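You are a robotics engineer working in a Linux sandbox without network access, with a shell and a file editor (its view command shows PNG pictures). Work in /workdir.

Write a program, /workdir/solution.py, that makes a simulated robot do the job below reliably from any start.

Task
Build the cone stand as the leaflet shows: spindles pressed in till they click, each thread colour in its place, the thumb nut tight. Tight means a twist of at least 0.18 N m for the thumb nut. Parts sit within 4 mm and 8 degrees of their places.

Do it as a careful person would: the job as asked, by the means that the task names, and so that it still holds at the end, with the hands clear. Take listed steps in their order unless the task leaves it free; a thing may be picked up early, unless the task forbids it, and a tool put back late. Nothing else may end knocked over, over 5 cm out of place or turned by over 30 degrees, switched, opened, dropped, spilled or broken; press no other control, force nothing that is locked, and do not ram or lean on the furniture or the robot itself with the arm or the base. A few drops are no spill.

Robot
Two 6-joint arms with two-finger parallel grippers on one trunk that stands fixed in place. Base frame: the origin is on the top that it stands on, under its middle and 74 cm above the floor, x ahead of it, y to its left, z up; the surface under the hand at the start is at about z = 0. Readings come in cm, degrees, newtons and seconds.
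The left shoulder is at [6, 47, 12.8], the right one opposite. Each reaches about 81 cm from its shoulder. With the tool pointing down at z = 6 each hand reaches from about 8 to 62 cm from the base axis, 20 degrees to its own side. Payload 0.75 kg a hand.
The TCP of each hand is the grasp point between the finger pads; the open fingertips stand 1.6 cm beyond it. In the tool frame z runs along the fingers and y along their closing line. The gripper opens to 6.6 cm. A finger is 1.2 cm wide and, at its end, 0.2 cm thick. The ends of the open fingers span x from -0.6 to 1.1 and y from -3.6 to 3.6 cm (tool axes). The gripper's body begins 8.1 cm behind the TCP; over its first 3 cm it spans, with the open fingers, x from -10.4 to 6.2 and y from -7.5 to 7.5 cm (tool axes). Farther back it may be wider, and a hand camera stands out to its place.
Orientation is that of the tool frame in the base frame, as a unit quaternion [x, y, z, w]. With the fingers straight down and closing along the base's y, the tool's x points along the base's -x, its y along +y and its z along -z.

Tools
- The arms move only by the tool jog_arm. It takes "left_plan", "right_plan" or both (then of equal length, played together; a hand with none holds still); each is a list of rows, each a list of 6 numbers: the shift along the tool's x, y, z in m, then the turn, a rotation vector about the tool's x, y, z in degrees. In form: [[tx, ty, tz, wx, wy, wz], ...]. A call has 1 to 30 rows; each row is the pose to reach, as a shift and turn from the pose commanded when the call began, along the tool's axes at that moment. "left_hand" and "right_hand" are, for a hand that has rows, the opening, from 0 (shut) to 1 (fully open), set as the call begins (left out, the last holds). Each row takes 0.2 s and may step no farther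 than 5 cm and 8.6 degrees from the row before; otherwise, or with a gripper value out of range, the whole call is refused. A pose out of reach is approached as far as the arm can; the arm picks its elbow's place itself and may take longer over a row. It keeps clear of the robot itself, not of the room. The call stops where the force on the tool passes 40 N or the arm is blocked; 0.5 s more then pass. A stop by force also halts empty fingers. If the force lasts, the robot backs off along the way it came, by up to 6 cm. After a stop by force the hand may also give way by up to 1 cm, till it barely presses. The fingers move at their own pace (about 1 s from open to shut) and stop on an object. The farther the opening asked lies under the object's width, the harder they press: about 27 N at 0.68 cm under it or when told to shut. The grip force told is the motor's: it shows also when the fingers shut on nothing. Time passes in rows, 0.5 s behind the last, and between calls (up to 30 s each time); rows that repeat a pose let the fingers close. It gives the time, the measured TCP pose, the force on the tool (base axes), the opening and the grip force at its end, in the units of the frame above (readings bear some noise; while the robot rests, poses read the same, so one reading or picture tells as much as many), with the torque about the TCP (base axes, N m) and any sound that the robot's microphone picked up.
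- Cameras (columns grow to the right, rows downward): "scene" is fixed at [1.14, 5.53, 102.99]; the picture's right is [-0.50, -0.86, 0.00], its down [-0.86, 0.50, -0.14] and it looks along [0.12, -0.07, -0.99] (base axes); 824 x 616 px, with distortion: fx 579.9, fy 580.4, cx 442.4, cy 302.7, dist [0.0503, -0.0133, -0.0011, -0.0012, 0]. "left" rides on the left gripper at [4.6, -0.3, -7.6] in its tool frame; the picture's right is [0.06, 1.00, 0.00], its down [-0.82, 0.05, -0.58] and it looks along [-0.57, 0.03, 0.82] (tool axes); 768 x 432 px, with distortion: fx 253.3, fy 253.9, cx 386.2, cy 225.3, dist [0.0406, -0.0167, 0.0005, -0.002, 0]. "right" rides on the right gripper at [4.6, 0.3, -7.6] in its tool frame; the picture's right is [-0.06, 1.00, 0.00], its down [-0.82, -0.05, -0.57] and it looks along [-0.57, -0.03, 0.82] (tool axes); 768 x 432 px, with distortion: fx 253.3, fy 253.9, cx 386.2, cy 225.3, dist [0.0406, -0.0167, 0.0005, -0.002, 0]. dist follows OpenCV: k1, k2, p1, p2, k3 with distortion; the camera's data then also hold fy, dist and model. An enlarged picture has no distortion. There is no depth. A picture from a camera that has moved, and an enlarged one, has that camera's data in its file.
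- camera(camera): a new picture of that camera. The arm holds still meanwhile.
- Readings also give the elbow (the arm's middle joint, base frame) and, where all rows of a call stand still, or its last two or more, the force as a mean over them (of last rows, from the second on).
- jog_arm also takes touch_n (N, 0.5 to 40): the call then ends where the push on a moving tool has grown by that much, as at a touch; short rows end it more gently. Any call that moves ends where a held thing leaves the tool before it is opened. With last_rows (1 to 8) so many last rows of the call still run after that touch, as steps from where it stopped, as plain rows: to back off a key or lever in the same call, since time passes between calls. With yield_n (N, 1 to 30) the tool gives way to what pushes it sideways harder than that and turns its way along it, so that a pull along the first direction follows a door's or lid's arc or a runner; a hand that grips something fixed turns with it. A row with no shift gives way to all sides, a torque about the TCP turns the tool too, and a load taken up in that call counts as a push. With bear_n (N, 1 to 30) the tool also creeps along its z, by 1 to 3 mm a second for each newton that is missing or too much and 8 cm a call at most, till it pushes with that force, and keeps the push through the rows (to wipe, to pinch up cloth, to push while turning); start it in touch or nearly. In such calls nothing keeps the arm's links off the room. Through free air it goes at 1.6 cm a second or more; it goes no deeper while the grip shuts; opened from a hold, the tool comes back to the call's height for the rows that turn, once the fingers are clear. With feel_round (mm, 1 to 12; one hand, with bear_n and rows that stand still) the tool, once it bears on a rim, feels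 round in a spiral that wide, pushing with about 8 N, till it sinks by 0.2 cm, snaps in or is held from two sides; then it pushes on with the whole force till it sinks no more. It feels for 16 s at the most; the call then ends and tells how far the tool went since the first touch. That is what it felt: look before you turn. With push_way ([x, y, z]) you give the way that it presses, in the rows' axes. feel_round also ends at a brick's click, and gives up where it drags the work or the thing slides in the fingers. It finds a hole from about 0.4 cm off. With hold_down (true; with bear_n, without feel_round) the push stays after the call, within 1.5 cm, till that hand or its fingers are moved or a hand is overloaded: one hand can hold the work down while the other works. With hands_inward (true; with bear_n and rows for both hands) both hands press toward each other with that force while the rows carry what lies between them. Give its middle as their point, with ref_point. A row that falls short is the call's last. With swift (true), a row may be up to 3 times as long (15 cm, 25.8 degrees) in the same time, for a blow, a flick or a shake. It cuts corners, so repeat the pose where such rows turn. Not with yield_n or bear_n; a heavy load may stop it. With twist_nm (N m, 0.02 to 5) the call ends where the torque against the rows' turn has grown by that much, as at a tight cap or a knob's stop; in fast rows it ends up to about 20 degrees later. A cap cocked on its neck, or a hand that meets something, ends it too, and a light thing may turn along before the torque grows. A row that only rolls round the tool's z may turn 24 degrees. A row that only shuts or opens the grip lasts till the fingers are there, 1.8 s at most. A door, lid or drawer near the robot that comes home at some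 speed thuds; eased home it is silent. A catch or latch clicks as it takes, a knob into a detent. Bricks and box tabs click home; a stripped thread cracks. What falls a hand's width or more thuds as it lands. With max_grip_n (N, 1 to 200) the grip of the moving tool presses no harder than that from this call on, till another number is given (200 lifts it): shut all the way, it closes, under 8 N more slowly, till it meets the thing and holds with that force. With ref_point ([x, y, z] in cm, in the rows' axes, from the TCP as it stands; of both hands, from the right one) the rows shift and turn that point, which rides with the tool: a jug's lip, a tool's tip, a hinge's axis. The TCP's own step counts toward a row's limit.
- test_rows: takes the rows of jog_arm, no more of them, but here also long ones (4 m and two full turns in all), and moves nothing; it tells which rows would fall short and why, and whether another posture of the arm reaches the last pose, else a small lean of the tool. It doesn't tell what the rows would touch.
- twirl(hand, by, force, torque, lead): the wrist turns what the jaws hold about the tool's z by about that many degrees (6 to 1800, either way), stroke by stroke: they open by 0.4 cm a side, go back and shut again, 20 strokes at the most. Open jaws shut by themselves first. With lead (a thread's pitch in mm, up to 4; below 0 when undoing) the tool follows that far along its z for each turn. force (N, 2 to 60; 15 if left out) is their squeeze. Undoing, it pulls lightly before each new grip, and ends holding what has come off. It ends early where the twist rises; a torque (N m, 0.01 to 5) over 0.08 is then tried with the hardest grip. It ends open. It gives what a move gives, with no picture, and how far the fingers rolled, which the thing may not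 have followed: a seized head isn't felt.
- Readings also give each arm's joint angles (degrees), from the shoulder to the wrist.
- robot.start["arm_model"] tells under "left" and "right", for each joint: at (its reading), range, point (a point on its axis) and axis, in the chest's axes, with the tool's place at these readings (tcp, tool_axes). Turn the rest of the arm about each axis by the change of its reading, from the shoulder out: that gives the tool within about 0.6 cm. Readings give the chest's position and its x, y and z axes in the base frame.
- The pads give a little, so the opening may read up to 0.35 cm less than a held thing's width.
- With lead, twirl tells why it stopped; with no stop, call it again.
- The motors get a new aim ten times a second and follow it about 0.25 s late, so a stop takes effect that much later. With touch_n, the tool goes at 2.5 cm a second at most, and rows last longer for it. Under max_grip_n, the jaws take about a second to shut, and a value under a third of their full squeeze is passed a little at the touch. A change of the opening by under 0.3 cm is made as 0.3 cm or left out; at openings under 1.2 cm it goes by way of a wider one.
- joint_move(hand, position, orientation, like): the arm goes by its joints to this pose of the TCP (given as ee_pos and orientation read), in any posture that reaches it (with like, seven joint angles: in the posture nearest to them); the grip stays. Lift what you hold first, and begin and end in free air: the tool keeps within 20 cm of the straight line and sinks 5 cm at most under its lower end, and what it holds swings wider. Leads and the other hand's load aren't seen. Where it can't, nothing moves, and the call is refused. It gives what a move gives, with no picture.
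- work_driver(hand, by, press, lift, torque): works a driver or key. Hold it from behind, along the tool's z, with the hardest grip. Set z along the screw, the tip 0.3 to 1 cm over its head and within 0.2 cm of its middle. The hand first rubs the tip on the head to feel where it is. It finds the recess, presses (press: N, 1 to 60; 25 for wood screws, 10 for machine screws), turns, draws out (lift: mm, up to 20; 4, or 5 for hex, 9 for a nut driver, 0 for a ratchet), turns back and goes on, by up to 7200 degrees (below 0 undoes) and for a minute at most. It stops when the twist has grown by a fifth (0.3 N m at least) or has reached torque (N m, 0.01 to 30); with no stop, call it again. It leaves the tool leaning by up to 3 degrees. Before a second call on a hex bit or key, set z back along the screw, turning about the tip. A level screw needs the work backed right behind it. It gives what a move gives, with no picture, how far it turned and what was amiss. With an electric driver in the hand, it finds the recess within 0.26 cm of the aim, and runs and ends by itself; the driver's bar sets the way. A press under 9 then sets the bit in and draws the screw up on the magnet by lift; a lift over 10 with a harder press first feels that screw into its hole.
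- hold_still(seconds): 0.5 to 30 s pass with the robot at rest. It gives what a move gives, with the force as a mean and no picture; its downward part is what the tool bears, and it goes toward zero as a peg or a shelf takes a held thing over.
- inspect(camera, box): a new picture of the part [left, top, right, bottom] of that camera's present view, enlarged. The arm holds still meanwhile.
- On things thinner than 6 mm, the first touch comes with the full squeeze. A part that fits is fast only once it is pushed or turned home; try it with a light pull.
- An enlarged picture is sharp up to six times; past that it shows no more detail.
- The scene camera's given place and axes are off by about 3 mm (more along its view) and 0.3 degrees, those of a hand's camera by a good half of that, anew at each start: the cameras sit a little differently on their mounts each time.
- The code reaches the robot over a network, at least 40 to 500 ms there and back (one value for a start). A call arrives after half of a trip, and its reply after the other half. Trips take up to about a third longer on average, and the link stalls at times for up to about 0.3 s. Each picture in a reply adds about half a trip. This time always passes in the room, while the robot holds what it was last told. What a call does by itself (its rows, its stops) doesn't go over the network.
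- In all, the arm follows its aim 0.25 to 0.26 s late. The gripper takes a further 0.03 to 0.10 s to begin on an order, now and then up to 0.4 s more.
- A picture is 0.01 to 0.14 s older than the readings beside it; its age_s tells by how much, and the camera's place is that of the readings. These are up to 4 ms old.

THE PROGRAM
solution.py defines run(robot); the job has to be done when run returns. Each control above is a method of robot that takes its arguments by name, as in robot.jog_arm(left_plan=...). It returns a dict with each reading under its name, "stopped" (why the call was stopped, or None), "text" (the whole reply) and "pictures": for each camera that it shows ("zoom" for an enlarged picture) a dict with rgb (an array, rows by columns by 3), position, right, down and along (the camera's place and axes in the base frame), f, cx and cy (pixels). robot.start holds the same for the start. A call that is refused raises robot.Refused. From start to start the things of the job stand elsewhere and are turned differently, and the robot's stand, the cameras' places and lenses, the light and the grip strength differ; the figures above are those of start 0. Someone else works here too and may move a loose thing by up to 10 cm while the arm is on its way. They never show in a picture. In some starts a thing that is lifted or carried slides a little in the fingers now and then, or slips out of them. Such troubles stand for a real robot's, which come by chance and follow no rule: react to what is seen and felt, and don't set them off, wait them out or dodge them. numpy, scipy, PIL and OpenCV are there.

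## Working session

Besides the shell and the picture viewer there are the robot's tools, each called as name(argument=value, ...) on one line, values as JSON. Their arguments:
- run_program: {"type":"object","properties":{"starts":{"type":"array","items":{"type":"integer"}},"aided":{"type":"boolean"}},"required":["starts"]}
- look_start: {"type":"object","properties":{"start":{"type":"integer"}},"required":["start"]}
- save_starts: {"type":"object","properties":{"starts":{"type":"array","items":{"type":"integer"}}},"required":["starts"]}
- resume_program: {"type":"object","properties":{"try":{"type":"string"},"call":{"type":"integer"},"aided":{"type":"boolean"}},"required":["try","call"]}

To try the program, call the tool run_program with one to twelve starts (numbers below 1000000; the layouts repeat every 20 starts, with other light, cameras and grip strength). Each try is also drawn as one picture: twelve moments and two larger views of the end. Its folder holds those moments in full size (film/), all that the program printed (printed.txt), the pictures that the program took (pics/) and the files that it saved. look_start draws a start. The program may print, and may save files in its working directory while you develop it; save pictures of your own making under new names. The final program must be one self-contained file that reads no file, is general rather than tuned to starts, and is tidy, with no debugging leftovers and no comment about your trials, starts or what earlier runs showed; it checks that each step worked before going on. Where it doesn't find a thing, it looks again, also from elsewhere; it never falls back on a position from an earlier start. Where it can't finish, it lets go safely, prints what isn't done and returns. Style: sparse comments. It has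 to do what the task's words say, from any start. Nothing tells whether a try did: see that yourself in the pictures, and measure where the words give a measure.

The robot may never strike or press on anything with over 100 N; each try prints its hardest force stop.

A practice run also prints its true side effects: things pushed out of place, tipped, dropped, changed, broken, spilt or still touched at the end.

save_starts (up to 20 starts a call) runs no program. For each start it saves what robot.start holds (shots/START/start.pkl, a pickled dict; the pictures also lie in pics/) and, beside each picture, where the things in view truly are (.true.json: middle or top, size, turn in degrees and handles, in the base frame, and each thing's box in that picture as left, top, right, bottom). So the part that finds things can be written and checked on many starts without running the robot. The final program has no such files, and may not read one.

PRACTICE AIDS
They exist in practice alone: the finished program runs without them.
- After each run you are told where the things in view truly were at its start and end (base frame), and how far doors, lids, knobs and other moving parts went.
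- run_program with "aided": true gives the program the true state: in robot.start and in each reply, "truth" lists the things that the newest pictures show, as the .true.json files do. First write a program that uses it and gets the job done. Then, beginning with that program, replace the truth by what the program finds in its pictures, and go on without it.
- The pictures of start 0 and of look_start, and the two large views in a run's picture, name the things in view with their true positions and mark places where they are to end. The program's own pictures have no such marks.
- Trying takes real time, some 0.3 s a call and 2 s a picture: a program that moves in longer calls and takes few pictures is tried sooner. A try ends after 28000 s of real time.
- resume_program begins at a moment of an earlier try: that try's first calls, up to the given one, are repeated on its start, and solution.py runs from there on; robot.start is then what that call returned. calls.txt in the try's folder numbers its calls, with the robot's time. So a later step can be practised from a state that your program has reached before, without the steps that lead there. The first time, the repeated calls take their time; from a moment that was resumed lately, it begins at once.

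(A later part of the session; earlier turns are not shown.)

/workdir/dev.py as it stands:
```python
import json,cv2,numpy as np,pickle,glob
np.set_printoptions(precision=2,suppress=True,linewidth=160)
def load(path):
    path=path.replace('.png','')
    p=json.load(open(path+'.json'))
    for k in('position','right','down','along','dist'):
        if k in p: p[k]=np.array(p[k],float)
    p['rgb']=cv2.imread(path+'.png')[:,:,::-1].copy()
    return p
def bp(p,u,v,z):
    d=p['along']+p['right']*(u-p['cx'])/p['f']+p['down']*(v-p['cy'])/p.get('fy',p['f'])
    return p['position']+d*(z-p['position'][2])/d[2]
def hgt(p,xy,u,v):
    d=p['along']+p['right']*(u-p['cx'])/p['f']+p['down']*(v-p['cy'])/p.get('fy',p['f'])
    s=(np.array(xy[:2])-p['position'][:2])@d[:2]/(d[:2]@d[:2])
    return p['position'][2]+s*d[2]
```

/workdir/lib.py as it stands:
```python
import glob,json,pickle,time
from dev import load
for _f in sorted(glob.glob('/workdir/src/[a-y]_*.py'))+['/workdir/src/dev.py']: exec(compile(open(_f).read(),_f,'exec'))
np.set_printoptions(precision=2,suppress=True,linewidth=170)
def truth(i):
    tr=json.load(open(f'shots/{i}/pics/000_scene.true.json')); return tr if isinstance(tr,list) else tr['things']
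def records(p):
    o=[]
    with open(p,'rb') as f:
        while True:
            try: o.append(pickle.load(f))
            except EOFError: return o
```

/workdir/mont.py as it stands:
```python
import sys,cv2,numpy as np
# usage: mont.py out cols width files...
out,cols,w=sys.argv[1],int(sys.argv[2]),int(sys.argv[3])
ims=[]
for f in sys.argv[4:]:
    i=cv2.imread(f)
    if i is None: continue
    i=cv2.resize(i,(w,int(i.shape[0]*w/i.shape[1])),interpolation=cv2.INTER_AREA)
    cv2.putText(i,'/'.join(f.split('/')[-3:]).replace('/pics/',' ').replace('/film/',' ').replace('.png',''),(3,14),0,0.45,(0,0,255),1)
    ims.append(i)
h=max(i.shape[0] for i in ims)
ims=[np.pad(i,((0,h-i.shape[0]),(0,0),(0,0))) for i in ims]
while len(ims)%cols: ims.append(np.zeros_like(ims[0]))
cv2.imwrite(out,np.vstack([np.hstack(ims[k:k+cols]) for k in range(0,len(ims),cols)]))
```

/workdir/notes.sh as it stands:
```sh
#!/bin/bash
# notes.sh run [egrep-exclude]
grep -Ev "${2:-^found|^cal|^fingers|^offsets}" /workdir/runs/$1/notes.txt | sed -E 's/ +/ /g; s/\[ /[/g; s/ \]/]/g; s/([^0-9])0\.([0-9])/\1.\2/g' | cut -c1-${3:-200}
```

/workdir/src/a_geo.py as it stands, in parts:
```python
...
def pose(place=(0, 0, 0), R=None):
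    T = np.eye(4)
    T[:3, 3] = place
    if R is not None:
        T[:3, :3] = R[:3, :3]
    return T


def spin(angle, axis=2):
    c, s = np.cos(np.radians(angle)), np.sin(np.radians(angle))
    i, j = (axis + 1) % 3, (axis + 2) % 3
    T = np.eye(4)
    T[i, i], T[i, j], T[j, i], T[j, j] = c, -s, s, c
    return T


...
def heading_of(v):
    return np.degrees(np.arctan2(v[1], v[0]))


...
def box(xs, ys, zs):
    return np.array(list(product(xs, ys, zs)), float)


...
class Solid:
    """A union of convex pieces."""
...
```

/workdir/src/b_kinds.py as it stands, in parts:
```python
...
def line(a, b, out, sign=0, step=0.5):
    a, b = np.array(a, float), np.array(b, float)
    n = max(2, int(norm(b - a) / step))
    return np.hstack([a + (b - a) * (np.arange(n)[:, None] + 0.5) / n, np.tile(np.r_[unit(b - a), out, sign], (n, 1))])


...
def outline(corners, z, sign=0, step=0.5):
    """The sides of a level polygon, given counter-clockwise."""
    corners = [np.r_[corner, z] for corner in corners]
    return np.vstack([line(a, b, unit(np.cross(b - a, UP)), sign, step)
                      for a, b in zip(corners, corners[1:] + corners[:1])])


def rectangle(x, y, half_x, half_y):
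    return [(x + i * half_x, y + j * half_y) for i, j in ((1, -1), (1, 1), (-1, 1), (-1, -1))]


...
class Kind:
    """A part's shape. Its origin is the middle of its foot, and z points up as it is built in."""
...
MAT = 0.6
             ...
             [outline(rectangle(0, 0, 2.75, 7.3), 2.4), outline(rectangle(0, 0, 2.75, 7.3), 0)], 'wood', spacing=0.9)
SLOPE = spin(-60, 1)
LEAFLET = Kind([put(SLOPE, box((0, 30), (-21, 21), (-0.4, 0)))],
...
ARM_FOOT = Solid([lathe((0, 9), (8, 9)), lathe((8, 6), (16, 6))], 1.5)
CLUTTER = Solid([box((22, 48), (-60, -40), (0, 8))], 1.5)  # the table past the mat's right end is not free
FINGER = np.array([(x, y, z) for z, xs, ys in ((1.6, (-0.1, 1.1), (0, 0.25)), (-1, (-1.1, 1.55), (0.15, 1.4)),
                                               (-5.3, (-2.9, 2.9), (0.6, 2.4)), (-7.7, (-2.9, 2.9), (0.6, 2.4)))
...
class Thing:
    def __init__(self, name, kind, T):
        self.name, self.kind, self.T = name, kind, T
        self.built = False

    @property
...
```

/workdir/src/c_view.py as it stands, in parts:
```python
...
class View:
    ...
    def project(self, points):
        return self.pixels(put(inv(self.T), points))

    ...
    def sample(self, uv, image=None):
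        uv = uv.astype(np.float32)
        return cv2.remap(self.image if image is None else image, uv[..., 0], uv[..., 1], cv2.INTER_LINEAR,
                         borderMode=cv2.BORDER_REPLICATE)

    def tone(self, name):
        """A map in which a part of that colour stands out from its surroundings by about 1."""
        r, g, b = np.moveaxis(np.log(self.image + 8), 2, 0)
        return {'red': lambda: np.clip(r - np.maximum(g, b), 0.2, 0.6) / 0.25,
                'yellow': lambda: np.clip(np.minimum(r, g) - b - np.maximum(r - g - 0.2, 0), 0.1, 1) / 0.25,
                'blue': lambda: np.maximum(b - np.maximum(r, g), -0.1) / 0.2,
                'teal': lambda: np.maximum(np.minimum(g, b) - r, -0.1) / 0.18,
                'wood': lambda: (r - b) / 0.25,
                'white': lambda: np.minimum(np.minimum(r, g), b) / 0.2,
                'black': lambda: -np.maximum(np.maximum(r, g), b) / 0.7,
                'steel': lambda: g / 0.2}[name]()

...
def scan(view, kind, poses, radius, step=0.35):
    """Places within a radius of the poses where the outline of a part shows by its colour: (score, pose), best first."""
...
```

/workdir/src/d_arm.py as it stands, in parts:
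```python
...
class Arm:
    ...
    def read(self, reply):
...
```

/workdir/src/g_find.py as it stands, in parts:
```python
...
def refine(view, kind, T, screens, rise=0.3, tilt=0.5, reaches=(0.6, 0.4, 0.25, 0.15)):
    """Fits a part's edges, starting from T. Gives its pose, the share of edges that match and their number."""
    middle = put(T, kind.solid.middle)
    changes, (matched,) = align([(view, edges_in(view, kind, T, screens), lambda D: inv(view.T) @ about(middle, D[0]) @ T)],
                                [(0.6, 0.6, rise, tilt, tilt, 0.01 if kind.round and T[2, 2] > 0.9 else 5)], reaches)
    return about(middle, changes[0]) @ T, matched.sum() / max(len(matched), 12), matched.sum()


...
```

```bash
cd /workdir; ./notes.sh 016_start19 '^found|^cal|^fingers|^offsets|trim|gauge|^watch|^locate' 150 | sed 's/ Fz.*//' | head -150
```

```text
missing []
STATE ready call 25
plan spindle left 1.35 tilt 28. at [0. 0. 4.] [-50.3 -22.59 152.34 -23.88 26.8 43.16]
grip spindle .8 1. [-.25 .03 -.2] 33.
lined spindle [.83 .87] [.56 .37 .14] [2.01 2.3 -1.05] release 0.
 sunk -0. [.01 -.14]
 sunk -.11 [.03 .02]
 sunk .03 [.04 -.03]
lined spindle [.72 .87] [.36 .08 -.08] [-1.23 -1.06 .44] release 0.
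 sunk -.03 [.06 -.08]
 sunk -.06 [-.09 .15]
 sunk -.01 [.15 -.2]
lined spindle [.71 .88] [-.1 .07 -.24] [-.01 -1.34 .33] release 0.
 sunk -.02 [-.01 -.18]
 sunk -.04 [-.04 -.17]
 sunk -.06 [.16 -.14]
lined spindle [.69 .85] [.19 .07 .39] [.01 4.82 .1] release 0.
 sunk -.31 [.06 -.08]
 press 4 -.34 [.07 -.07]
 press 8 -.45 [.03 -.03]
 press 12 -.74 [.02 .04]
 !! left call 136 heard: snap
 press 16 -1.21 [-.04 .04]
CLICK True
after spindle .64 37 [-1.65 -7.75 .87] tilt [-1.11 -1.87 0.]
 TRUE steel spindle [31.0, -10.3, 5.8] 3 [1.5, 10.0]
plan spindle left .26 tilt 10. at [0. 0. 4.] [-67.71 1.45 123.18 1.61 45.45 5.02]
grip spindle .86 1. [.15 -.07 .22] 32.7
lined spindle [.89 .83] [-.14 .28 .23] [.72 -.02 -.62] release 0.
 sunk -.61 [-.04 -.11]
 press 4 -.62 [-.03 -.1]
 press 8 -.71 [-.04 -.08]
 press 12 -.75 [-.05 -.1]
 !! left call 161 heard: snap
 press 16 -1.16 [-.08 .03]
CLICK True
after spindle .93 54 [-1.66 -.22 .56] tilt [.77 -.1 0.]
 TRUE steel spindle [31.3, -2.7, 5.7] 1 [1.4, 9.9]
plan spindle left .01 tilt 0. at [0. 0. 4.] [-64.37 -.24 124.91 2.82 55.24 -6.91]
grip spindle .86 1. [.15 .11 .17] 32.9
lined spindle [.85 .82] [-.11 -.14 .45] [.65 .73 .09] release 0.
 sunk -.46 [-.03 -.11]
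 press 4 -.46 [-.03 -.1]
 press 8 -.6 [-.07 -.09]
 press 12 -.71 [-.06 -.08]
 !! left call 187 heard: snap
 press 16 -1.07 [-.14 .04]
CLICK True
after spindle .79 46 [-1.74 7.76 .6] tilt [.33 -.79 -0.]
 TRUE steel spindle [31.5, 5.2, 5.7] 2 [1.5, 10.0]
STATE spindles call 191
plan foam pad left 1.75 tilt 20. at [0. 0. 1.13] [-28.8 22.26 101.63 -3.05 42.25 1.51]
grip foam pad 5.25 5.6 [.01 -.01 .01] 4.6
tight way [-1.04 -.06 -.76 -1.65 -1.19 -1.31 -.96 -1.22 -1.26 -1.09 -1.06 -1.15 -1.26 -1.09] [2.14 2.2]
lined foam pad [.8 .83] [.18 .26 -.39] [1.48 -2.21 -.77] release 1.2
 sunk -.72 [-.01 -.09]
 sunk -6.61 [.03 .11]
after foam pad .91 42 [-1.73 -.09 2.03] tilt [-2.01 .68 -0.]
 TRUE foam pad [31.4, -2.7, 3.1] 0 [2.6, 3.6]
 TRUE steel spindle [31.5, -2.8, 5.7] 3 [1.4, 9.9]
plan foam pad left 1.01 tilt 10. at [0. 0. 1.05] [-29.84 5.3 127.42 -1.83 36.51 .55]
tight way [-1.97 -1.97 -1.4 -.54 -1.34 -1.1 -1.3 -1.2 -1.1 -1.45 -1.27 -1.2 -1.1 -1.45] [2.15 3.]
plan foam pad left 1.14 tilt 0. at [0. 0. .95] [-23.97 7.93 124.08 -15.05 43.54 30.49]
grip foam pad 5.38 5.6 [.07 .03 -.04] 5.
lined foam pad [.77 .84] [.02 .5 .03] [1.19 -.09 -.43] release .3
 sunk -.88 [.02 -.02]
 sunk -7.2 [-0. -.03]
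after foam pad .86 38 [-1.71 7.75 2.1] tilt [-.26 .76 -0.]
 TRUE foam pad [31.6, 5.1, 3.1] 0 [2.6, 3.6]
 TRUE steel spindle [31.6, 5.0, 5.7] 2 [1.4, 10.0]
plan foam pad left 3.92 tilt 28. at [0. 0. 1.17] [-43.72 9.39 126.69 -40.25 30.58 78.2]
grip foam pad 5.17 5.6 [-.25 .14 -.21] 6.2
tight way [-1.14 -.02 -1.02 -1.04 -1.01 -1.76 -1.19 -1.05 -1.02 -2.23 -1.13 -1.09 -1.02 -2.23] [3. .31]
lined foam pad [.67 .84] [-.11 .65 .43] [.54 1.5 -.6] release 1.2
 sunk -.91 [-.02 .15]
 sunk -6.33 [.01 .07]
after foam pad .87 41 [-1.8 -7.75 1.97] tilt [.2 .72 -0.]
 TRUE foam pad [31.1, -10.4, 3.1] 0 [2.6, 3.6]
 TRUE steel spindle [31.2, -10.4, 5.7] 0 [1.5, 10.0]
STATE pads call 282
plan cone holder right .45 tilt 0. at [0. 0. 3.2] [53.15 -3.83 133.05 -4.55 48.75 3.12]
tight way [-1.09 -.81 -1.01 -1.26 -1.04 -1.04 -1.01 -1.08 -1.05 -1.09 -1.01 -1.08 -1.05 -1.09] [3. 1.04]
grip cone holder 3.23 2.9 [.07 -.03 .07] 33.
lined cone holder [.79 .77] [-.01 .3 -.02] [1.72 .26 .2] release .3
 sunk -.75 [-.16 -.07]
 sunk -6.18 [-.01 -.03]
after cone holder .89 40 [-1.71 .11 3.09] tilt [.27 -.1 0.]
 TRUE foam pad [31.4, -2.7, 3.1] 0 [2.6, 3.6]
 TRUE cone holder [31.4, -2.6, 5.9] 1 [3.6, 8.2]
 TRUE steel spindle [31.5, -2.6, 5.7] 2 [1.4, 9.9]
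plan cone holder right 1.5 tilt 20. at [0. 0. 3.2] [60. -9.04 142.44 22.42 37.37 -84.62]
tight way [-.8 -.31 -.88 -1.14 -1.11 -1.24 -0. -.98 -1.02 -1.02 -0. -.98 -1.02 -1.02] [1.44 2.39]
grip cone holder 3.11 2.9 [.03 .02 -.14] 32.7
tight way [-.58 -1.12 -1.43 -1.11 -1.28 -1.2 -1.23 -1.07 -1.03 -1.05 -1.31 -1.06 -1.03 -1.05] [3. -.43]
lined cone holder [.71 .82] [-.03 .13 .46] [.84 1.79 -.28] release .3
 sunk .03 [.1 .09]
 sunk -.81 [-.02 -.06]
 sunk -6.12 [.09 .04]
after cone holder .78 35 [-1.74 7.81 3.2] tilt [.04 .36 0.]
 TRUE cone holder [31.6, 5.2, 5.9] 0 [3.6, 8.1]
 TRUE foam pad [31.6, 5.1, 3.1] 0 [2.6, 3.6]
 TRUE steel spindle [31.6, 5.2, 5.7] 1 [1.4, 9.9]
plan cone holder right 1.5 tilt 10. at [0. 0. 3.2] [57.76 -12.16 144.47 -2.53 56.54 6.37]
grip cone holder 3.11 2.9 [-.05 -.06 -.17] 32.7
lined cone holder [.74 .77] [-.3 .03 .53] [-.64 1.77 .31] release .3
 sunk -.76 [.03 -.04]
 sunk -6.14 [-.04 -.12]
after cone holder .9 45 [-1.76 -7.81 2.95] tilt [.4 -.51 -0.]
 TRUE foam pad [31.1, -10.4, 3.1] 0 [2.6, 3.6]
 TRUE cone holder [31.1, -10.5, 5.9] 1 [3.6, 8.1]
 TRUE steel spindle [31.1, -10.4, 5.7] 1 [1.5, 10.0]
STATE holders call 367
plan yellow cone right .51 tilt 10. at [0. 0. 6.6] [38.62 16.33 99.64 -9.62 51.52 5.67]
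grip yellow cone 4.2 4.4 [.1 -.05 .11] 32.9
lined yellow cone [.78 .84] [.66 -.4 -.29] [-1.77 -3.13 .3] release .3
 sunk -.72 [.14 .37]
 sunk -5.9 [.02 .12]
after yellow cone .82 72 [-1.97 -.09 3.1] tilt [-.84 1.06 -0.]
 TRUE foam pad [31.4, -2.6, 3.1] 0 [2.6, 3.6]
 TRUE cone holder [31.4, -2.5, 5.9] 0 [3.6, 8.1]
 TRUE thread cone [31.3, -2.4, 8.4] 0 [3.6, 13.2]
 TRUE steel spindle [31.4, -2.5, 5.7] 2 [1.4, 9.9]
plan red cone right .95 tilt 20. at [0. 0. 6.6] [51.4 -.6 124.62 -11.96 34.59 5.76]
grip red cone 4.18 4.4 [-.06 .04 -.1] 32.9
tight way [-1.28 -1.22 -1.26 -1.18 -1.04 -1.54 -1.13 -1.01 -1.57 -1.81 -1.19 -1.06 -1.57 -1.81] [2.63 1.48]
lined red cone [.73 .81] [.32 .25 .32] [1.34 1.84 .12] release .3
 sunk -.76 [-.07 .18]
 sunk -5.58 [.13 .19]
after red cone .91 81 [-1.79 7.7 2.97] tilt [-1.81 -.38 0.]
 TRUE cone holder [31.6, 5.2, 5.9] 0 [3.6, 8.1]
 TRUE thread cone [31.7, 5.3, 8.4] 0 [3.6, 13.2]
 TRUE foam pad [31.6, 5.2, 3.1] 0 [2.6, 3.6]
 TRUE steel spindle [31.6, 5.2, 5.7] 1 [1.4, 9.9]
plan blue cone right .31 tilt 0. at [0. 0. 6.6] [34.72 -6.34 128.77 -6.49 55.55 .11]
grip blue cone 4.47 4.4 [-.04 -.07 .08] 32.9
lined blue cone [.81 .87] [0. .04 -.23] [-.04 -.78 -.29] release .3
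 sunk -.72 [-.03 .04]
 sunk -5.94 [.27 .1]
after blue cone .97 85 [-1.84 -7.85 3.15] tilt [-.15 1.93 -0.]
 TRUE foam pad [31.2, -10.4, 3.1] 0 [2.6, 3.6]
 TRUE cone holder [31.2, -10.3, 5.9] 0 [3.6, 8.1]
 TRUE thread cone [31.2, -10.3, 8.4] 0 [3.6, 13.2]
 TRUE steel spindle [31.2, -10.3, 5.7] 1 [1.5, 10.0]
STATE cones call 454
```

```bash
cd /workdir; for s in 5 3; do ./notes.sh 016_start$s '^found|^cal|^fingers|^offsets|trim|gauge|^watch|^locate|press|TRUE|sunk|^left_|^right_|^chest|File|\^\^|^ ' 170 | tail -32; done; grep -A3 -E '^travel' runs/016_start5/notes.txt | cut -c1-250; grep -B1 -A12 '!!' runs/016_start3/notes.txt | tail -32 | cut -c1-200; tail -3 runs/016_start19/calls.txt | cut -c1-200
```

```text
grip spindle .87 1. [-0. -.12 -.14] 32.2
lined spindle [.86 .83] [-.16 .29 .44] [.31 1.7 -.06] release 0.
CLICK True
after spindle .95 55 [-1.73 -.27 .57] tilt [.25 .01 0.]
plan spindle left .46 tilt 10. at [0. 0. 4.] [-71.38 -5.84 132.26 -10.98 44.02 53.25]
grip spindle .87 1. [.07 -.17 .12] 31.7
lined spindle [.88 .82] [-.14 .11 .26] [.04 1.28 -.12] release 0.
CLICK True
after spindle .88 51 [-1.79 7.85 .62] tilt [-.58 -1.09 0.]
STATE spindles call 105
plan foam pad left 1.1 tilt 0. at [0. 0. .95] [-42.04 9.88 119.55 -.91 47.45 1.27]
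grip foam pad 5.42 5.6 [.06 -.01 .03] 5.
lined foam pad [.85 .83] [-.43 .32 -.16] [.41 .11 -.19] release .3
after foam pad 1. 45 [-1.77 .09 2.01] tilt [.24 .59 -0.]
plan foam pad left 1.06 tilt 0. at [0. 0. .95] [-49.84 -3.42 138.23 -.67 42.67 -6.57]
grip foam pad 5.38 5.6 [.07 -.03 .05] 4.8
lined foam pad [.8 .86] [-.25 .63 .28] [2.93 -.44 -.27] release .3
after foam pad .18 8 [-1.8 8.02 2.05] tilt [-.11 .13 -0.]
plan foam pad left 2.53 tilt 10. at [0. 0. 1.05] [-63.94 2.24 130.97 5.58 35.27 -25.32]
grip foam pad 5.37 5.6 [-.05 .16 .09] 4.8
lined foam pad [.71 .82] [-.55 .23 -.18] [.57 2.21 -.34] release 1.2
after foam pad 1. 45 [-1.73 -7.7 2.02] tilt [1.34 .14 0.]
STATE pads call 189
plan cone holder right 1.29 tilt 10. at [0. 0. 3.2] [74.23 -5.72 133.97 14.67 50.61 -62.6]
grip cone holder 3.03 2.9 [-.02 .04 .11] 31.8
tight way [-.52 -.38 -.05 -.13 -.09 -.4 -.36 -.11 -.14 -.14 -.67 -.11 -.14 -.14] [3. -3.76]
travel time: 308.8
right hand out of reach, approached as far as the arm can: row 9 (row 9: the arm would meet the other arm; short by .5 cm and 1.0 degrees)
right joints allow a turn about the tool's z of: [20.0, .0]
CRASH Traceback (most recent call last):
<run_path>.Trouble: the right arm did not get there: None

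lined spindle [.76 .9] [-.16 -.13 .12] [-.12 .12 -.24] release 0.
CLICK True
after spindle .81 47 [-1.75 7.77 .51] tilt [-.73 .35 -0.]
STATE spindles call 113
plan foam pad left 1.77 tilt 20. at [0. 0. 1.13] [-44.67 12.42 117.86 -.86 31.64 3.67]
plan foam pad left 1.81 tilt 20. at [0. 0. 1.13] [-43.58 19.74 106.37 -10.2 36.92 26.44]
grip foam pad 5.41 5.6 [-.27 .08 .08] 6.4
tight way [-1.06 -1.07 -1.03 -1.18 -1.08 -1.08 -1.03 -1.12 -1.1 -1.24 -1.03 -1.12 -1.1 -1.24] [-.23 2.56]
lined foam pad [.82 .81] [16.43 36.5 -21.54] [-6.38 3.12 -19.94] release .3
tight way [-.25 -1.17 -1.13 -1.51 -1.3 -1.27 -1.13 -1.54 -1.27 -1.27 -1.13 -1.54 -1.27 -1.27] [3. 1.85]
lined foam pad [.82 .82] [.3 .16 -.14] [1.05 1.09 -.27] release .3
after foam pad .91 42 [-1.73 .05 1.97] tilt [-.74 .02 -0.]
plan foam pad left .99 tilt 10. at [0. 0. 1.05] [-33.45 9.29 120.56 .68 41.99 -1.44]
tight way [-1.6 -1.36 -1.08 -.91 -1.53 -1.42 -1.01 -1.1 -1.64 -1.3 -.67 -1.1 -1.64 -1.3] [1.49 3.]
grip foam pad 5.27 5.6 [-.09 .29 .04] 4.6
lined foam pad [.67 .82] [-.09 -.35 -.13] [.46 -.39 .53] release .3
after foam pad .87 39 [-1.77 7.84 1.98] tilt [.2 .68 0.]
plan foam pad left 4.14 tilt 28. at [0. 0. 1.17] [-27.31 12.42 120.33 30.54 29.84 -65.71]
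grip foam pad 5.29 5.6 [-.16 0. .05] 5.4
lined foam pad [.72 .9] [-.21 -.26 -.04] [1.48 2.2 .2] release 1.2
after foam pad .93 43 [-1.78 -7.73 1.91] tilt [.45 .87 -0.]
STATE pads call 214
plan cone holder right .5 tilt 10. at [0. 0. 3.2] [25.19 -5.27 134.14 3.5 43.92 -5.41]
grip cone holder 3.08 2.9 [.04 -.03 .07] 32.7
tight way [-1.16 -1.42 -.49 -1.06 -1.39 -.73 -.84 -.77 -.64 -.43 -.66 -.71 -.64 -.43] [3. -1.96]
travel time: 432.2
right hand out of reach, approached as far as the arm can: row 11 (row 11: the arm would meet the other arm; short by 1.2 cm and .0 degrees)
right joints allow a turn about the tool's z of: [.0, -110.0]
the left wrist leant on something, up to 8 N
CRASH Traceback (most recent call last):
<run_path>.Trouble: the right arm did not get there: None

travel time: 308.8
left_ee_pos: [23.24, -7.83, 9.84]
left_orientation: [0.596, 0.794, -0.078, 0.091]
left_contact_force: [0.6, -2.5, -0.4]
  trim [ 0.   -0.07  0.07] [-0.21 -0.38 -0.2 ]
grip spindle 0.87 1. [ 0.03 -0.05  0.11] 33.
--
  press 12 -0.86 [-0.02 -0.13] Fz 12.2
  !! left call 109 heard: snap
  press 16 -1.24 [-0.11 -0.03] Fz 13.8
CLICK True
after spindle 0.81 47 [-1.75  7.77  0.51] tilt [-0.73  0.35 -0.  ]
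   TRUE steel spindle [34.4, 5.7, 5.7] 2 [1.4, 9.9]
STATE spindles call 113
plan foam pad left 1.77 tilt 20. at [0.   0.   1.13] [-44.67  12.42 117.86  -0.86  31.64   3.67]
locate foam pad 0.92 [0.74 0.77] moved [ 2.56 -3.87 -0.04] z 0.55 free 1.01 [ 0.05 -0.06 -0.07]
plan foam pad left 1.81 tilt 20. at [0.   0.   1.13] [-43.58  19.74 106.37 -10.2   36.92  26.44]
locate foam pad 0.99 [0.8  0.83] moved [ 0.1  -0.03 -0.03] z 0.52 free 0.6 [ 0.02 -0.03 -0.04]
  trim [-0.12  0.14 -0.1 ] [ 0.18  0.15 -0.15]
  trim [ 0.1  -0.07  0.03] [ 0.09 -0.3   0.18]
  trim [0.01 0.05 0.04] [ 0.15 -0.21  0.17]
--
tight way [-1.16 -1.42 -0.49 -1.06 -1.39 -0.73 -0.84 -0.77 -0.64 -0.43 -0.66 -0.71 -0.64 -0.43] [ 3.   -1.96]
  !! right call 222 right hand out of reach, approached as far as the arm can: row 11 (row 11: the arm would meet the other arm; short by 1.2 cm and 0.0 degrees) / the left wrist leant on something, u
travel time: 432.2
left_ee_pos: [34.05, -7.53, 9.19]
left_orientation: [0.494, 0.839, -0.106, 0.203]
left_contact_force: [1.5, -0.8, -1.2]
left_ft_torque: [0.08, 0.02, -0.02]
left_finger_gap: 6.37
left_grasp_force: 0.0
left_joint angles: [63.6, 37.7, 0.0, 63.5, -3.2, 52.6, 4.0]
left_elbow: [16.19, 26.32, 32.9]
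right_ee_pos: [31.73, -6.48, 29.56]
right_orientation: [-0.505, 0.858, 0.066, 0.062]
right_contact_force: [0.1, -1.4, 9.4]
452 595.3 s jog_arm
453 597.1 s jog_arm
454 597.1 s camera
```

View /workdir/runs/016_start5/film.png

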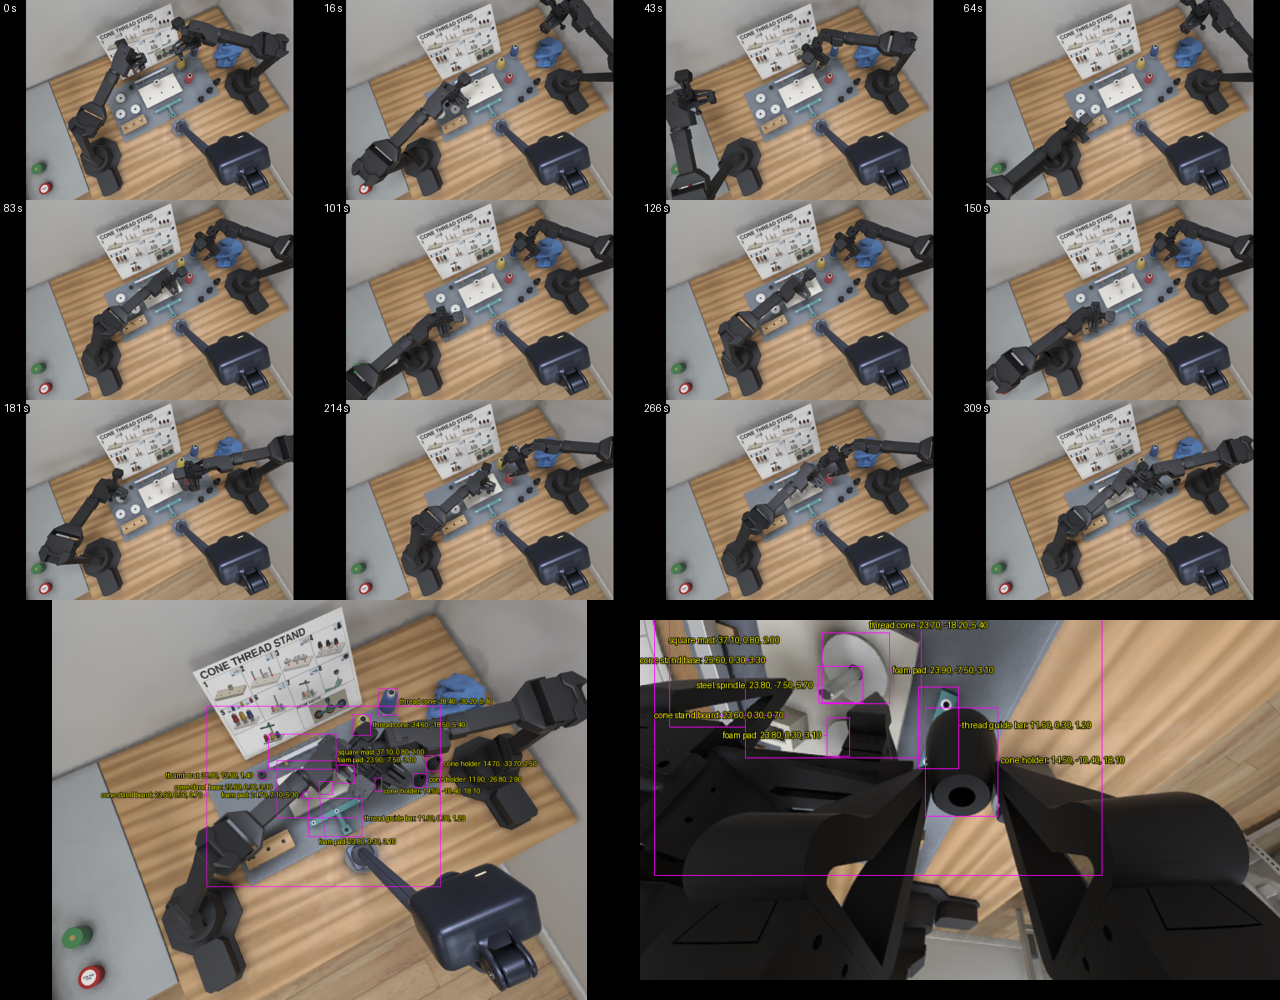

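```bash
cd /workdir; grep -n -A22 'after foam pad 1' runs/016_start5/notes.txt | head -26 | cut -c1-190 | sed -E 's/ +/ /g'; cd runs/016_start5; ls f*foam*; python3 ../../mont.py /tmp/m.jpg 2 640 $(ls f*foam* | sed -n '5,8p')
```

```text
99:after foam pad 1. 45 [-1.77 0.09 2.01] tilt [ 0.24 0.59 -0. ]
100- TRUE foam pad [23.8, 0.3, 3.1] 0 [2.6, 3.6]
101- TRUE steel spindle [23.8, 0.3, 5.7] 1 [1.4, 9.9]
102-plan foam pad left 1.06 tilt 0. at [0. 0. 0.95] [-49.84 -3.42 138.23 -0.67 42.67 -6.57]
103-locate foam pad 0.99 [0.95 0.97] moved [ 0.39 0.18 -0.06] z 0.48 free 0.41 [ 0. -0. -0.01]
104- trim [0.14 0.05 0.09] [0.05 0.1 0.02]
105- trim [0.06 0.08 0. ] [0.04 0.19 0.2 ]
106-grip foam pad 5.38 5.6 [ 0.07 -0.03 0.05] 4.8
107-watch 2.42
108- gauge slip [ 0. -0.01 0.17] [-0.15 -1.68 -0. ] base [-0. -0.] post [-0.35 -2.48 -0. ] tool [-0.08 0.06 -0.17] [ 0.46 0.05 -0.2 ] 57/65 66/67 118/120 129/135 0/0 36/38
109- gauge slip [ 0.01 -0.01 -0.02] [0.02 0.01 0. ] base [0. 0.] post [ 0.02 -0.09 0. ] tool [-0.01 0.01 0.02] [0.03 0.01 0.01] 48/64 58/68 111/121 110/135 0/0 32/38
110-lined foam pad [0.8 0.86] [-0.25 0.63 0.28] [ 2.93 -0.44 -0.27] release 0.3
111- sunk -0.95 [-0.07 0.08] Fz 3.1
112- sunk -7.25 [-0.07 0.07] Fz 6.3
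113-after foam pad 0.18 8 [-1.8 8.02 2.05] tilt [-0.11 0.13 -0. ]
114- TRUE foam pad [24.7, 7.1, 5.3] 90 [1.5, 9.1]
115- TRUE steel spindle [23.6, 8.3, 5.7] 3 [1.4, 9.9]
116-plan foam pad left 2.53 tilt 10. at [0. 0. 1.05] [-63.94 2.24 130.97 5.58 35.27 -25.32]
117-locate foam pad 1. [1. 1.] moved [ 0.2 0.18 -0.15] z 0.39 free 0.35 [ 0.01 -0. -0.01]
118- trim [ 0.05 -0.03 -0.07] [-0.06 0.02 0.09]
119- trim [-0.01 0.03 0.02] [ 0.33 -0.09 0.09]
120-grip foam pad 5.37 5.6 [-0.05 0.16 0.09] 4.8
121-watch 2.64
--
128:after foam pad 1. 45 [-1.73 -7.7 2.02] tilt [1.34 0.14 0. ]
129- TRUE foam pad [23.9, -7.5, 3.1] 0 [2.6, 3.6]
f010_foampad_0.jpg
f011_gaugefoampad_0.jpg
f011_gaugefoampad_1.jpg
f012_afterfoampad_0.jpg
f013_foampad_0.jpg
f014_gaugefoampad_0.jpg
f014_gaugefoampad_1.jpg
f015_afterfoampad_0.jpg
f016_foampad_0.jpg
f017_gaugefoampad_0.jpg
f017_gaugefoampad_1.jpg
f018_afterfoampad_0.jpg
```

View /tmp/m.jpg

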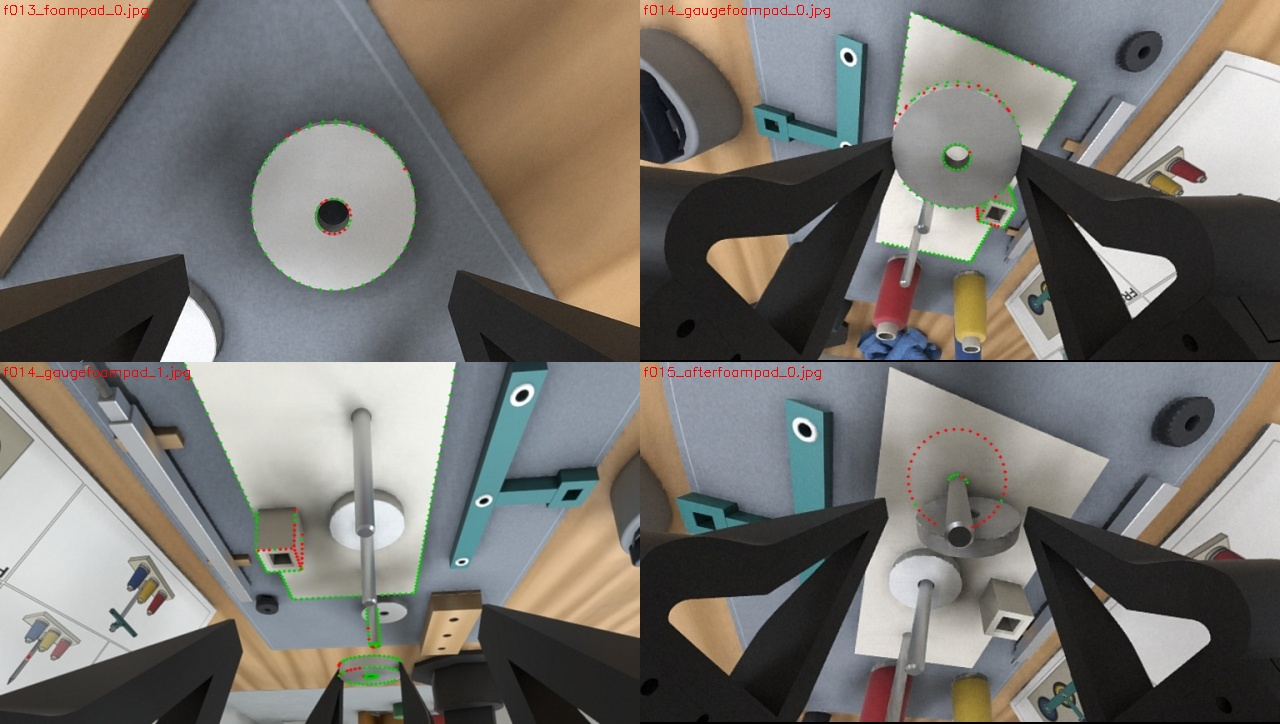

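```bash
cd /workdir; python3 - <<'E'
from lib import *
for i in (0,3,17,19):
    tr=truth(i)
    b=[t for t in tr if 'board' in t['name']]
    print(i,[(t['name'][-8:],t['centre'],t.get('size')) for t in tr if any(k in t['name'] for k in ('board','leaflet','mast','block','rest'))])
print({t['name'] for i in range(20) for t in truth(i)})
print([t for t in truth(0) if 'mast' in t['name'] or 'nut' in t['name']])
E
cat t6.py
```

```text
0 [('are mast', [37.2, -1.4, 2.0], [1.4, 1.4, 23.1])]
3 [('are mast', [47.7, -1.8, 2.0], [1.4, 1.4, 23.1])]
17 [('are mast', [42.7, 3.2, 2.0], [1.4, 1.4, 23.1])]
19 [('are mast', [42.7, -1.8, 2.0], [1.4, 1.4, 23.1])]
{'cone holder', 'steel spindle', 'square mast', 'cone stand base', 'thread guide bar', 'thread cone', 'thumb nut', 'foam pad'}
[{'name': 'square mast', 'centre': [37.2, -1.4, 2.0], 'size': [1.4, 1.4, 23.1], 'yaw': 42.0, 'tilt': 90, 'foot_top_z': [1.3, 2.7], 'box': [318, 161, 435, 226]}, {'name': 'thumb nut', 'centre': [36.9, 18.8, 1.4], 'size': [2.6, 2.6, 1.5], 'yaw': 127.0, 'tilt': 0, 'foot_top_z': [0.6, 2.1], 'box': [272, 242, 288, 257]}]
from lib import *
import lib,os,sys
class F: pass
def true_room(st):
    f=F(); f.start=pickle.load(open(f'/workdir/shots/{st}/start.pkl','rb')); room=Room(f)
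    for a in room.arms: a.u=a.home
    tr=truth(st); k=0
    for t in tr:
        n,c=t['name'],t['centre']
        K={'cone stand base':BASE,'foam pad':PAD,'cone holder':HOLDER,'thread cone':CONES[k%3],'steel spindle':SPINDLE,'thumb nut':NUT,'square mast':MAST,'thread guide bar':BAR}.get(n)
        if K is None: continue
        k+=n=='thread cone'; R=np.eye(4)
        if K is BASE: R=spin(t['yaw']+90)
        if K is BAR: R=spin(t['yaw']+90)
        if K is MAST: R=spin(90,0)
        room.things.append(Thing(n,K,pose(c)@R@pose(-K.solid.middle)))
    sp=np.mean([t.T[:3,3] for t in room.all(SPINDLE)],0); room.things.append(Thing('block',BLOCK,pose(sp-.5*UP)))
    m=room.all(MAST)[0].middle; room.things.append(Thing('leaf',LEAFLET,pose((m[0]+5,m[1],0))))
    room.furniture.append((Solid([box((22,48),(-60,-39),(0,8))],1.5),pose((0,room.all(BAR)[0].middle[1],0))))
    return room
if __name__=='__main__':
  for st in map(int,sys.argv[1:]):
    room=true_room(st); base=room.base; o=''; t0=time.time(); os.chdir('/tmp/w')
    steps=[(K,(*h,z),e) for K,z,e in((SPINDLE,.4,1.6),(PAD,2,6.9),(HOLDER,3,5.9)) for h in sorted(HOLES,key=lambda h:put(base.T,(*h,0))[1]*(1 if K is not HOLDER else -1))]
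    steps+=[(CONES[i],(*HOLES[i],3),5.9) for i in range(3)]+[(MAST,(*SOCKET,1.5),3.9),(BAR,(*SOCKET,21.85),2.75),(NUT,(*SOCKET,23.05),1.5)]
    for K,p,e in steps:
        seat=base.T@pose(p); cs=[(plan(room,t,seat,e),t) for t in room.all(K) if not t.built]
        c,t=min(cs,key=lambda c:c[0][0] if c[0] else 99)
        o+=' %s%.0f:%.1f'%(c[1].name[0],angle_of(c[2].T[:3,2],-UP),c[0]) if c else ' --'
        t.T=seat; t.built=True
        if K in(SPINDLE,PAD,HOLDER,CONES[2]) and all(x.built for x in room.all(K)): o+=' |'
    print(st,'%.0fs'%(time.time()-t0),o); os.chdir('/workdir')
```

View /workdir/runs/016_start19/film.png

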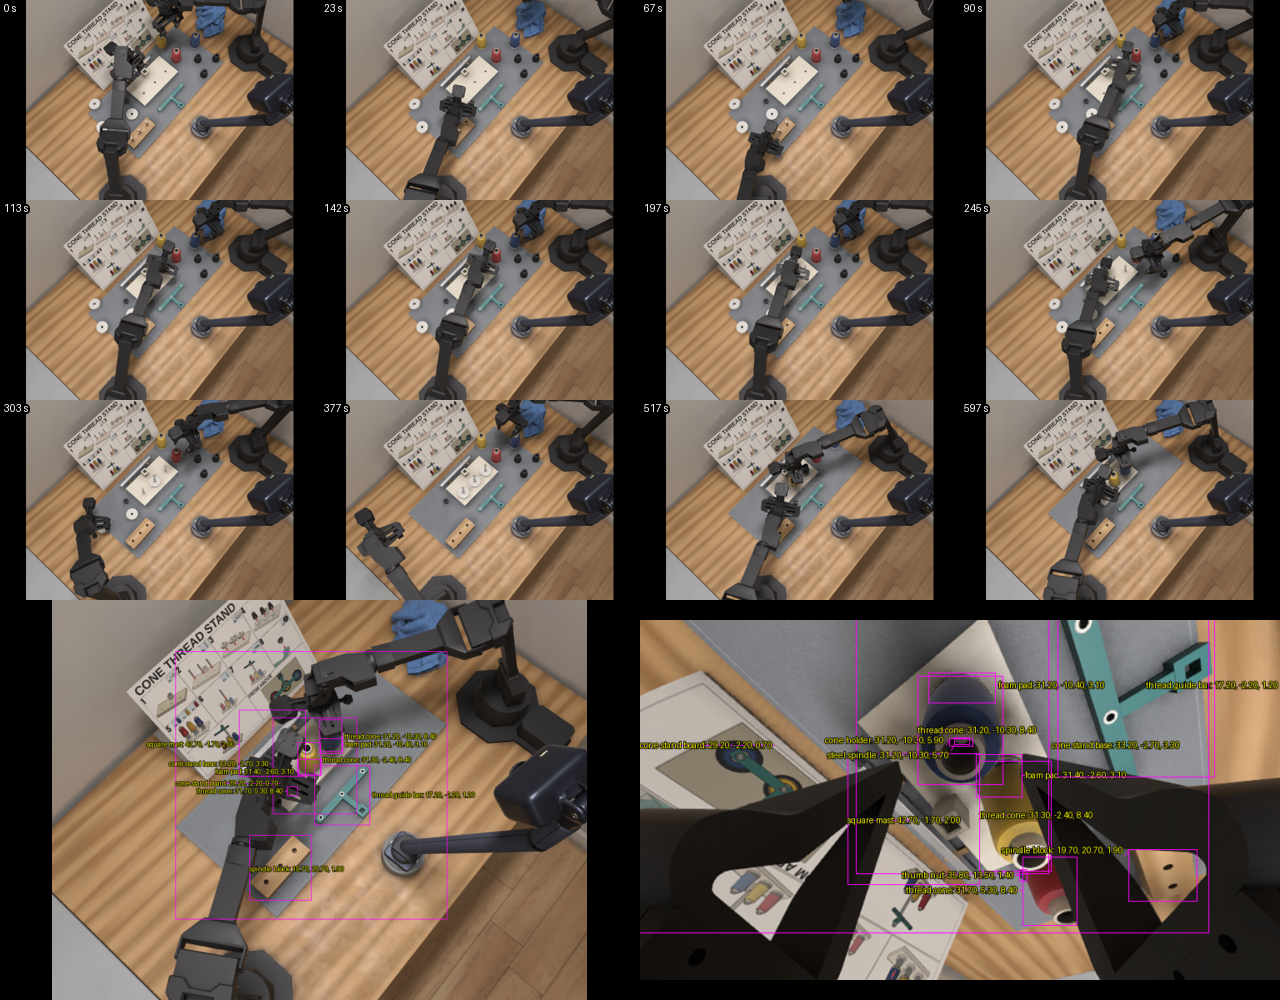

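```bash
cd /workdir; cat > t14.py <<'E'
from lib import *
ims=[]
for st in (19,6,17):
    s=pickle.load(open(f'shots/{st}/start.pkl','rb')); v=View(s['pictures']['scene'])
    m=[t for t in truth(st) if 'mast' in t['name']][0]['centre']; by=[t for t in truth(st) if 'bar' in t['name']][0]['centre']
    c=np.array([m[0]-13.5,by[1]]); k=7
    ys,xs=np.meshgrid(np.arange(48,-48,-1/k),np.arange(24,-24,-1/k))
    P=np.stack([xs+c[0],ys+c[1],np.full_like(xs,.6)],-1)
    im=v.sample(v.project(P.reshape(-1,3)).reshape(*xs.shape,2),v.rgb[:,:,::-1].copy())
    for y in range(-40,41,10): cv2.line(im,((48-y)*k,0),((48-y)*k,im.shape[0]),(0,255,0),1)
    for x in range(-20,21,10): cv2.line(im,(0,(24-x)*k),(im.shape[1],(24-x)*k),(0,255,0),1)
    ims.append(im)
cv2.imwrite('/tmp/m.jpg',np.vstack(ims))
E
python3 t14.py; grep -h 'found leaflet\|found spindle block\|found mast\|found guide' runs/016_start*/notes.txt
```

```text
found leaflet 0.85 [56.53 -5.76 13.46] -0.48
found spindle block 0.99 [20.19 19.44  1.93] -0.13
found guide bar 0.9 [17.67 -3.26  1.24] 179.93
found mast 0.78 [43.18 -2.92  1.97] -0.04
found leaflet 0.86 [60.57 -2.09 13.43] -0.17
found spindle block 0.99 [25.08 20.69  1.98] -0.06
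found guide bar 0.9 [22.53 -1.98  1.19] 179.85
found mast 0.9 [48.04 -1.63  1.9 ] -0.26
found leaflet 1. [50.89 -1.9  13.1 ] 0.42
found spindle block 0.87 [14.02 23.91  1.83] 0.04
found guide bar 0.85 [11.56  1.21  1.14] -179.89
found mast 0.82 [36.98  1.73  1.8 ] 0.
```

View /tmp/m.jpg

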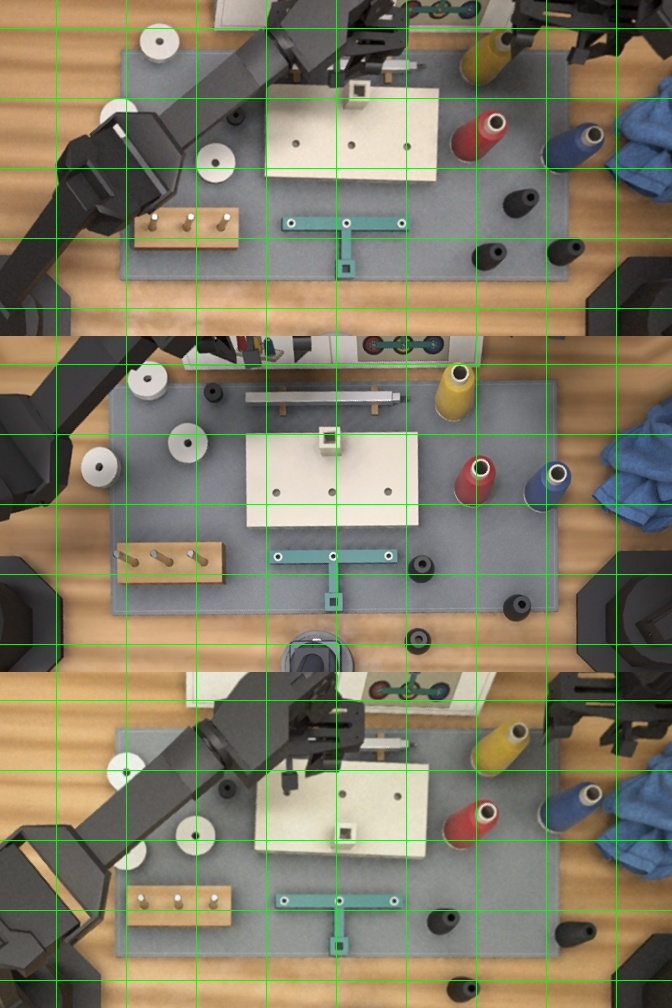

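```bash
cd /workdir; python3 - <<'E'
def sub(f,a,b,n=1):
    s=open(f).read(); assert a in s,(f,a); open(f,'w').write(s.replace(a,b,n))
sub('src/b_kinds.py','''SLOPE = spin(-60, 1)''','''BOARD = Kind([box((-16.5, 16.5), (-32, 32), (0, MAT))], [outline(rectangle(0, 0, 16.5, 32), MAT, 0, 1.5)], 'grey', spacing=9)
SLOPE = spin(-60, 1)''')
sub('src/b_kinds.py','''CLUTTER = Solid([box((22, 48), (-60, -40), (0, 8))], 1.5)  # the table past the mat's right end is not free
''','''RESTS = Solid([box((11.7, 15.3), (y - 0.5, y + 0.5), (MAT, 1.3)) for y in (-6.5, 6.5)])
CLUTTER = Solid([box((-12, 20), (-60, -40), (0, 8))], 1.5)  # the table past the mat's right end is not free
''')
sub('src/b_kinds.py','''        self.built = False
''','''        self.built, self.carrier = False, None
''')
sub('src/c_view.py','''                'white': lambda''','''                'grey': lambda: (b - r) / 0.25,
                'white': lambda''')
E
cat > t15.py <<'E'
from lib import *
for st in range(20):
    s=pickle.load(open(f'shots/{st}/start.pkl','rb')); v=View(s['pictures']['scene'])
    m=[t for t in truth(st) if 'mast' in t['name']][0]['centre']; by=[t for t in truth(st) if 'bar' in t['name']][0]['centre']
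    t0=time.time()
    f=scan(v,BOARD,[pose((26,0,0))],18,0.8)
    T,sh,n=refine(v,BOARD,f[0][1],[],0.05,0.1,(1.2,.8,.5))
    print(st,'%.1fs'%(time.time()-t0),np.array([x[0] for x in f[:3]]),T[:2,3]-(m[0]-13.5,by[1]),'%.1f %.2f'%(heading_of(T[:3,0]),sh))
E
python3 t15.py
```

```text
0 0.0s [0.87 0.56 0.56] [-0.48 -0.52] -1.5 0.95
1 0.0s [0.74 0.51 0.48] [0.36 0.03] -0.2 0.77
2 0.0s [0.91 0.6  0.56] [-0.12  0.12] 0.9 0.94
3 0.0s [0.82 0.59 0.57] [0.28 0.21] -0.3 0.84
4 0.0s [0.83 0.56 0.53] [ 0.54 -0.67] -0.5 0.84
5 0.0s [0.83 0.6  0.6 ] [-0.16  0.9 ] 0.1 0.73
6 0.0s [0.88 0.61 0.54] [0.99 0.42] 0.5 0.90
7 0.0s [0.94 0.61 0.59] [0.18 0.38] 0.8 0.93
8 0.0s [0.71 0.54 0.53] [ 0.43 -0.08] 0.3 0.76
9 0.0s [0.9  0.57 0.56] [-0.51 -0.05] -0.1 0.66
10 0.0s [0.77 0.57 0.54] [0.45 0.28] 0.5 0.81
11 0.0s [0.92 0.59 0.54] [0.48 0.07] 0.7 0.92
12 0.0s [0.77 0.56 0.55] [0.19 0.52] 1.2 0.80
13 0.0s [0.76 0.56 0.54] [0.15 0.24] 0.3 0.77
14 0.0s [0.63 0.51 0.51] [-0.34  0.78] 1.5 0.70
15 0.0s [0.8  0.63 0.6 ] [ 0.05 -0.03] -0.2 0.86
16 0.0s [0.9  0.58 0.56] [ 0.08 -0.56] -0.2 0.77
17 0.0s [0.78 0.55 0.51] [-0.27  0.09] -0.1 0.75
18 0.0s [0.89 0.59 0.59] [-0.41 -0.3 ] -0.1 0.80
19 0.0s [0.66 0.49 0.46] [ 0.4  -1.18] -0.4 0.78
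```

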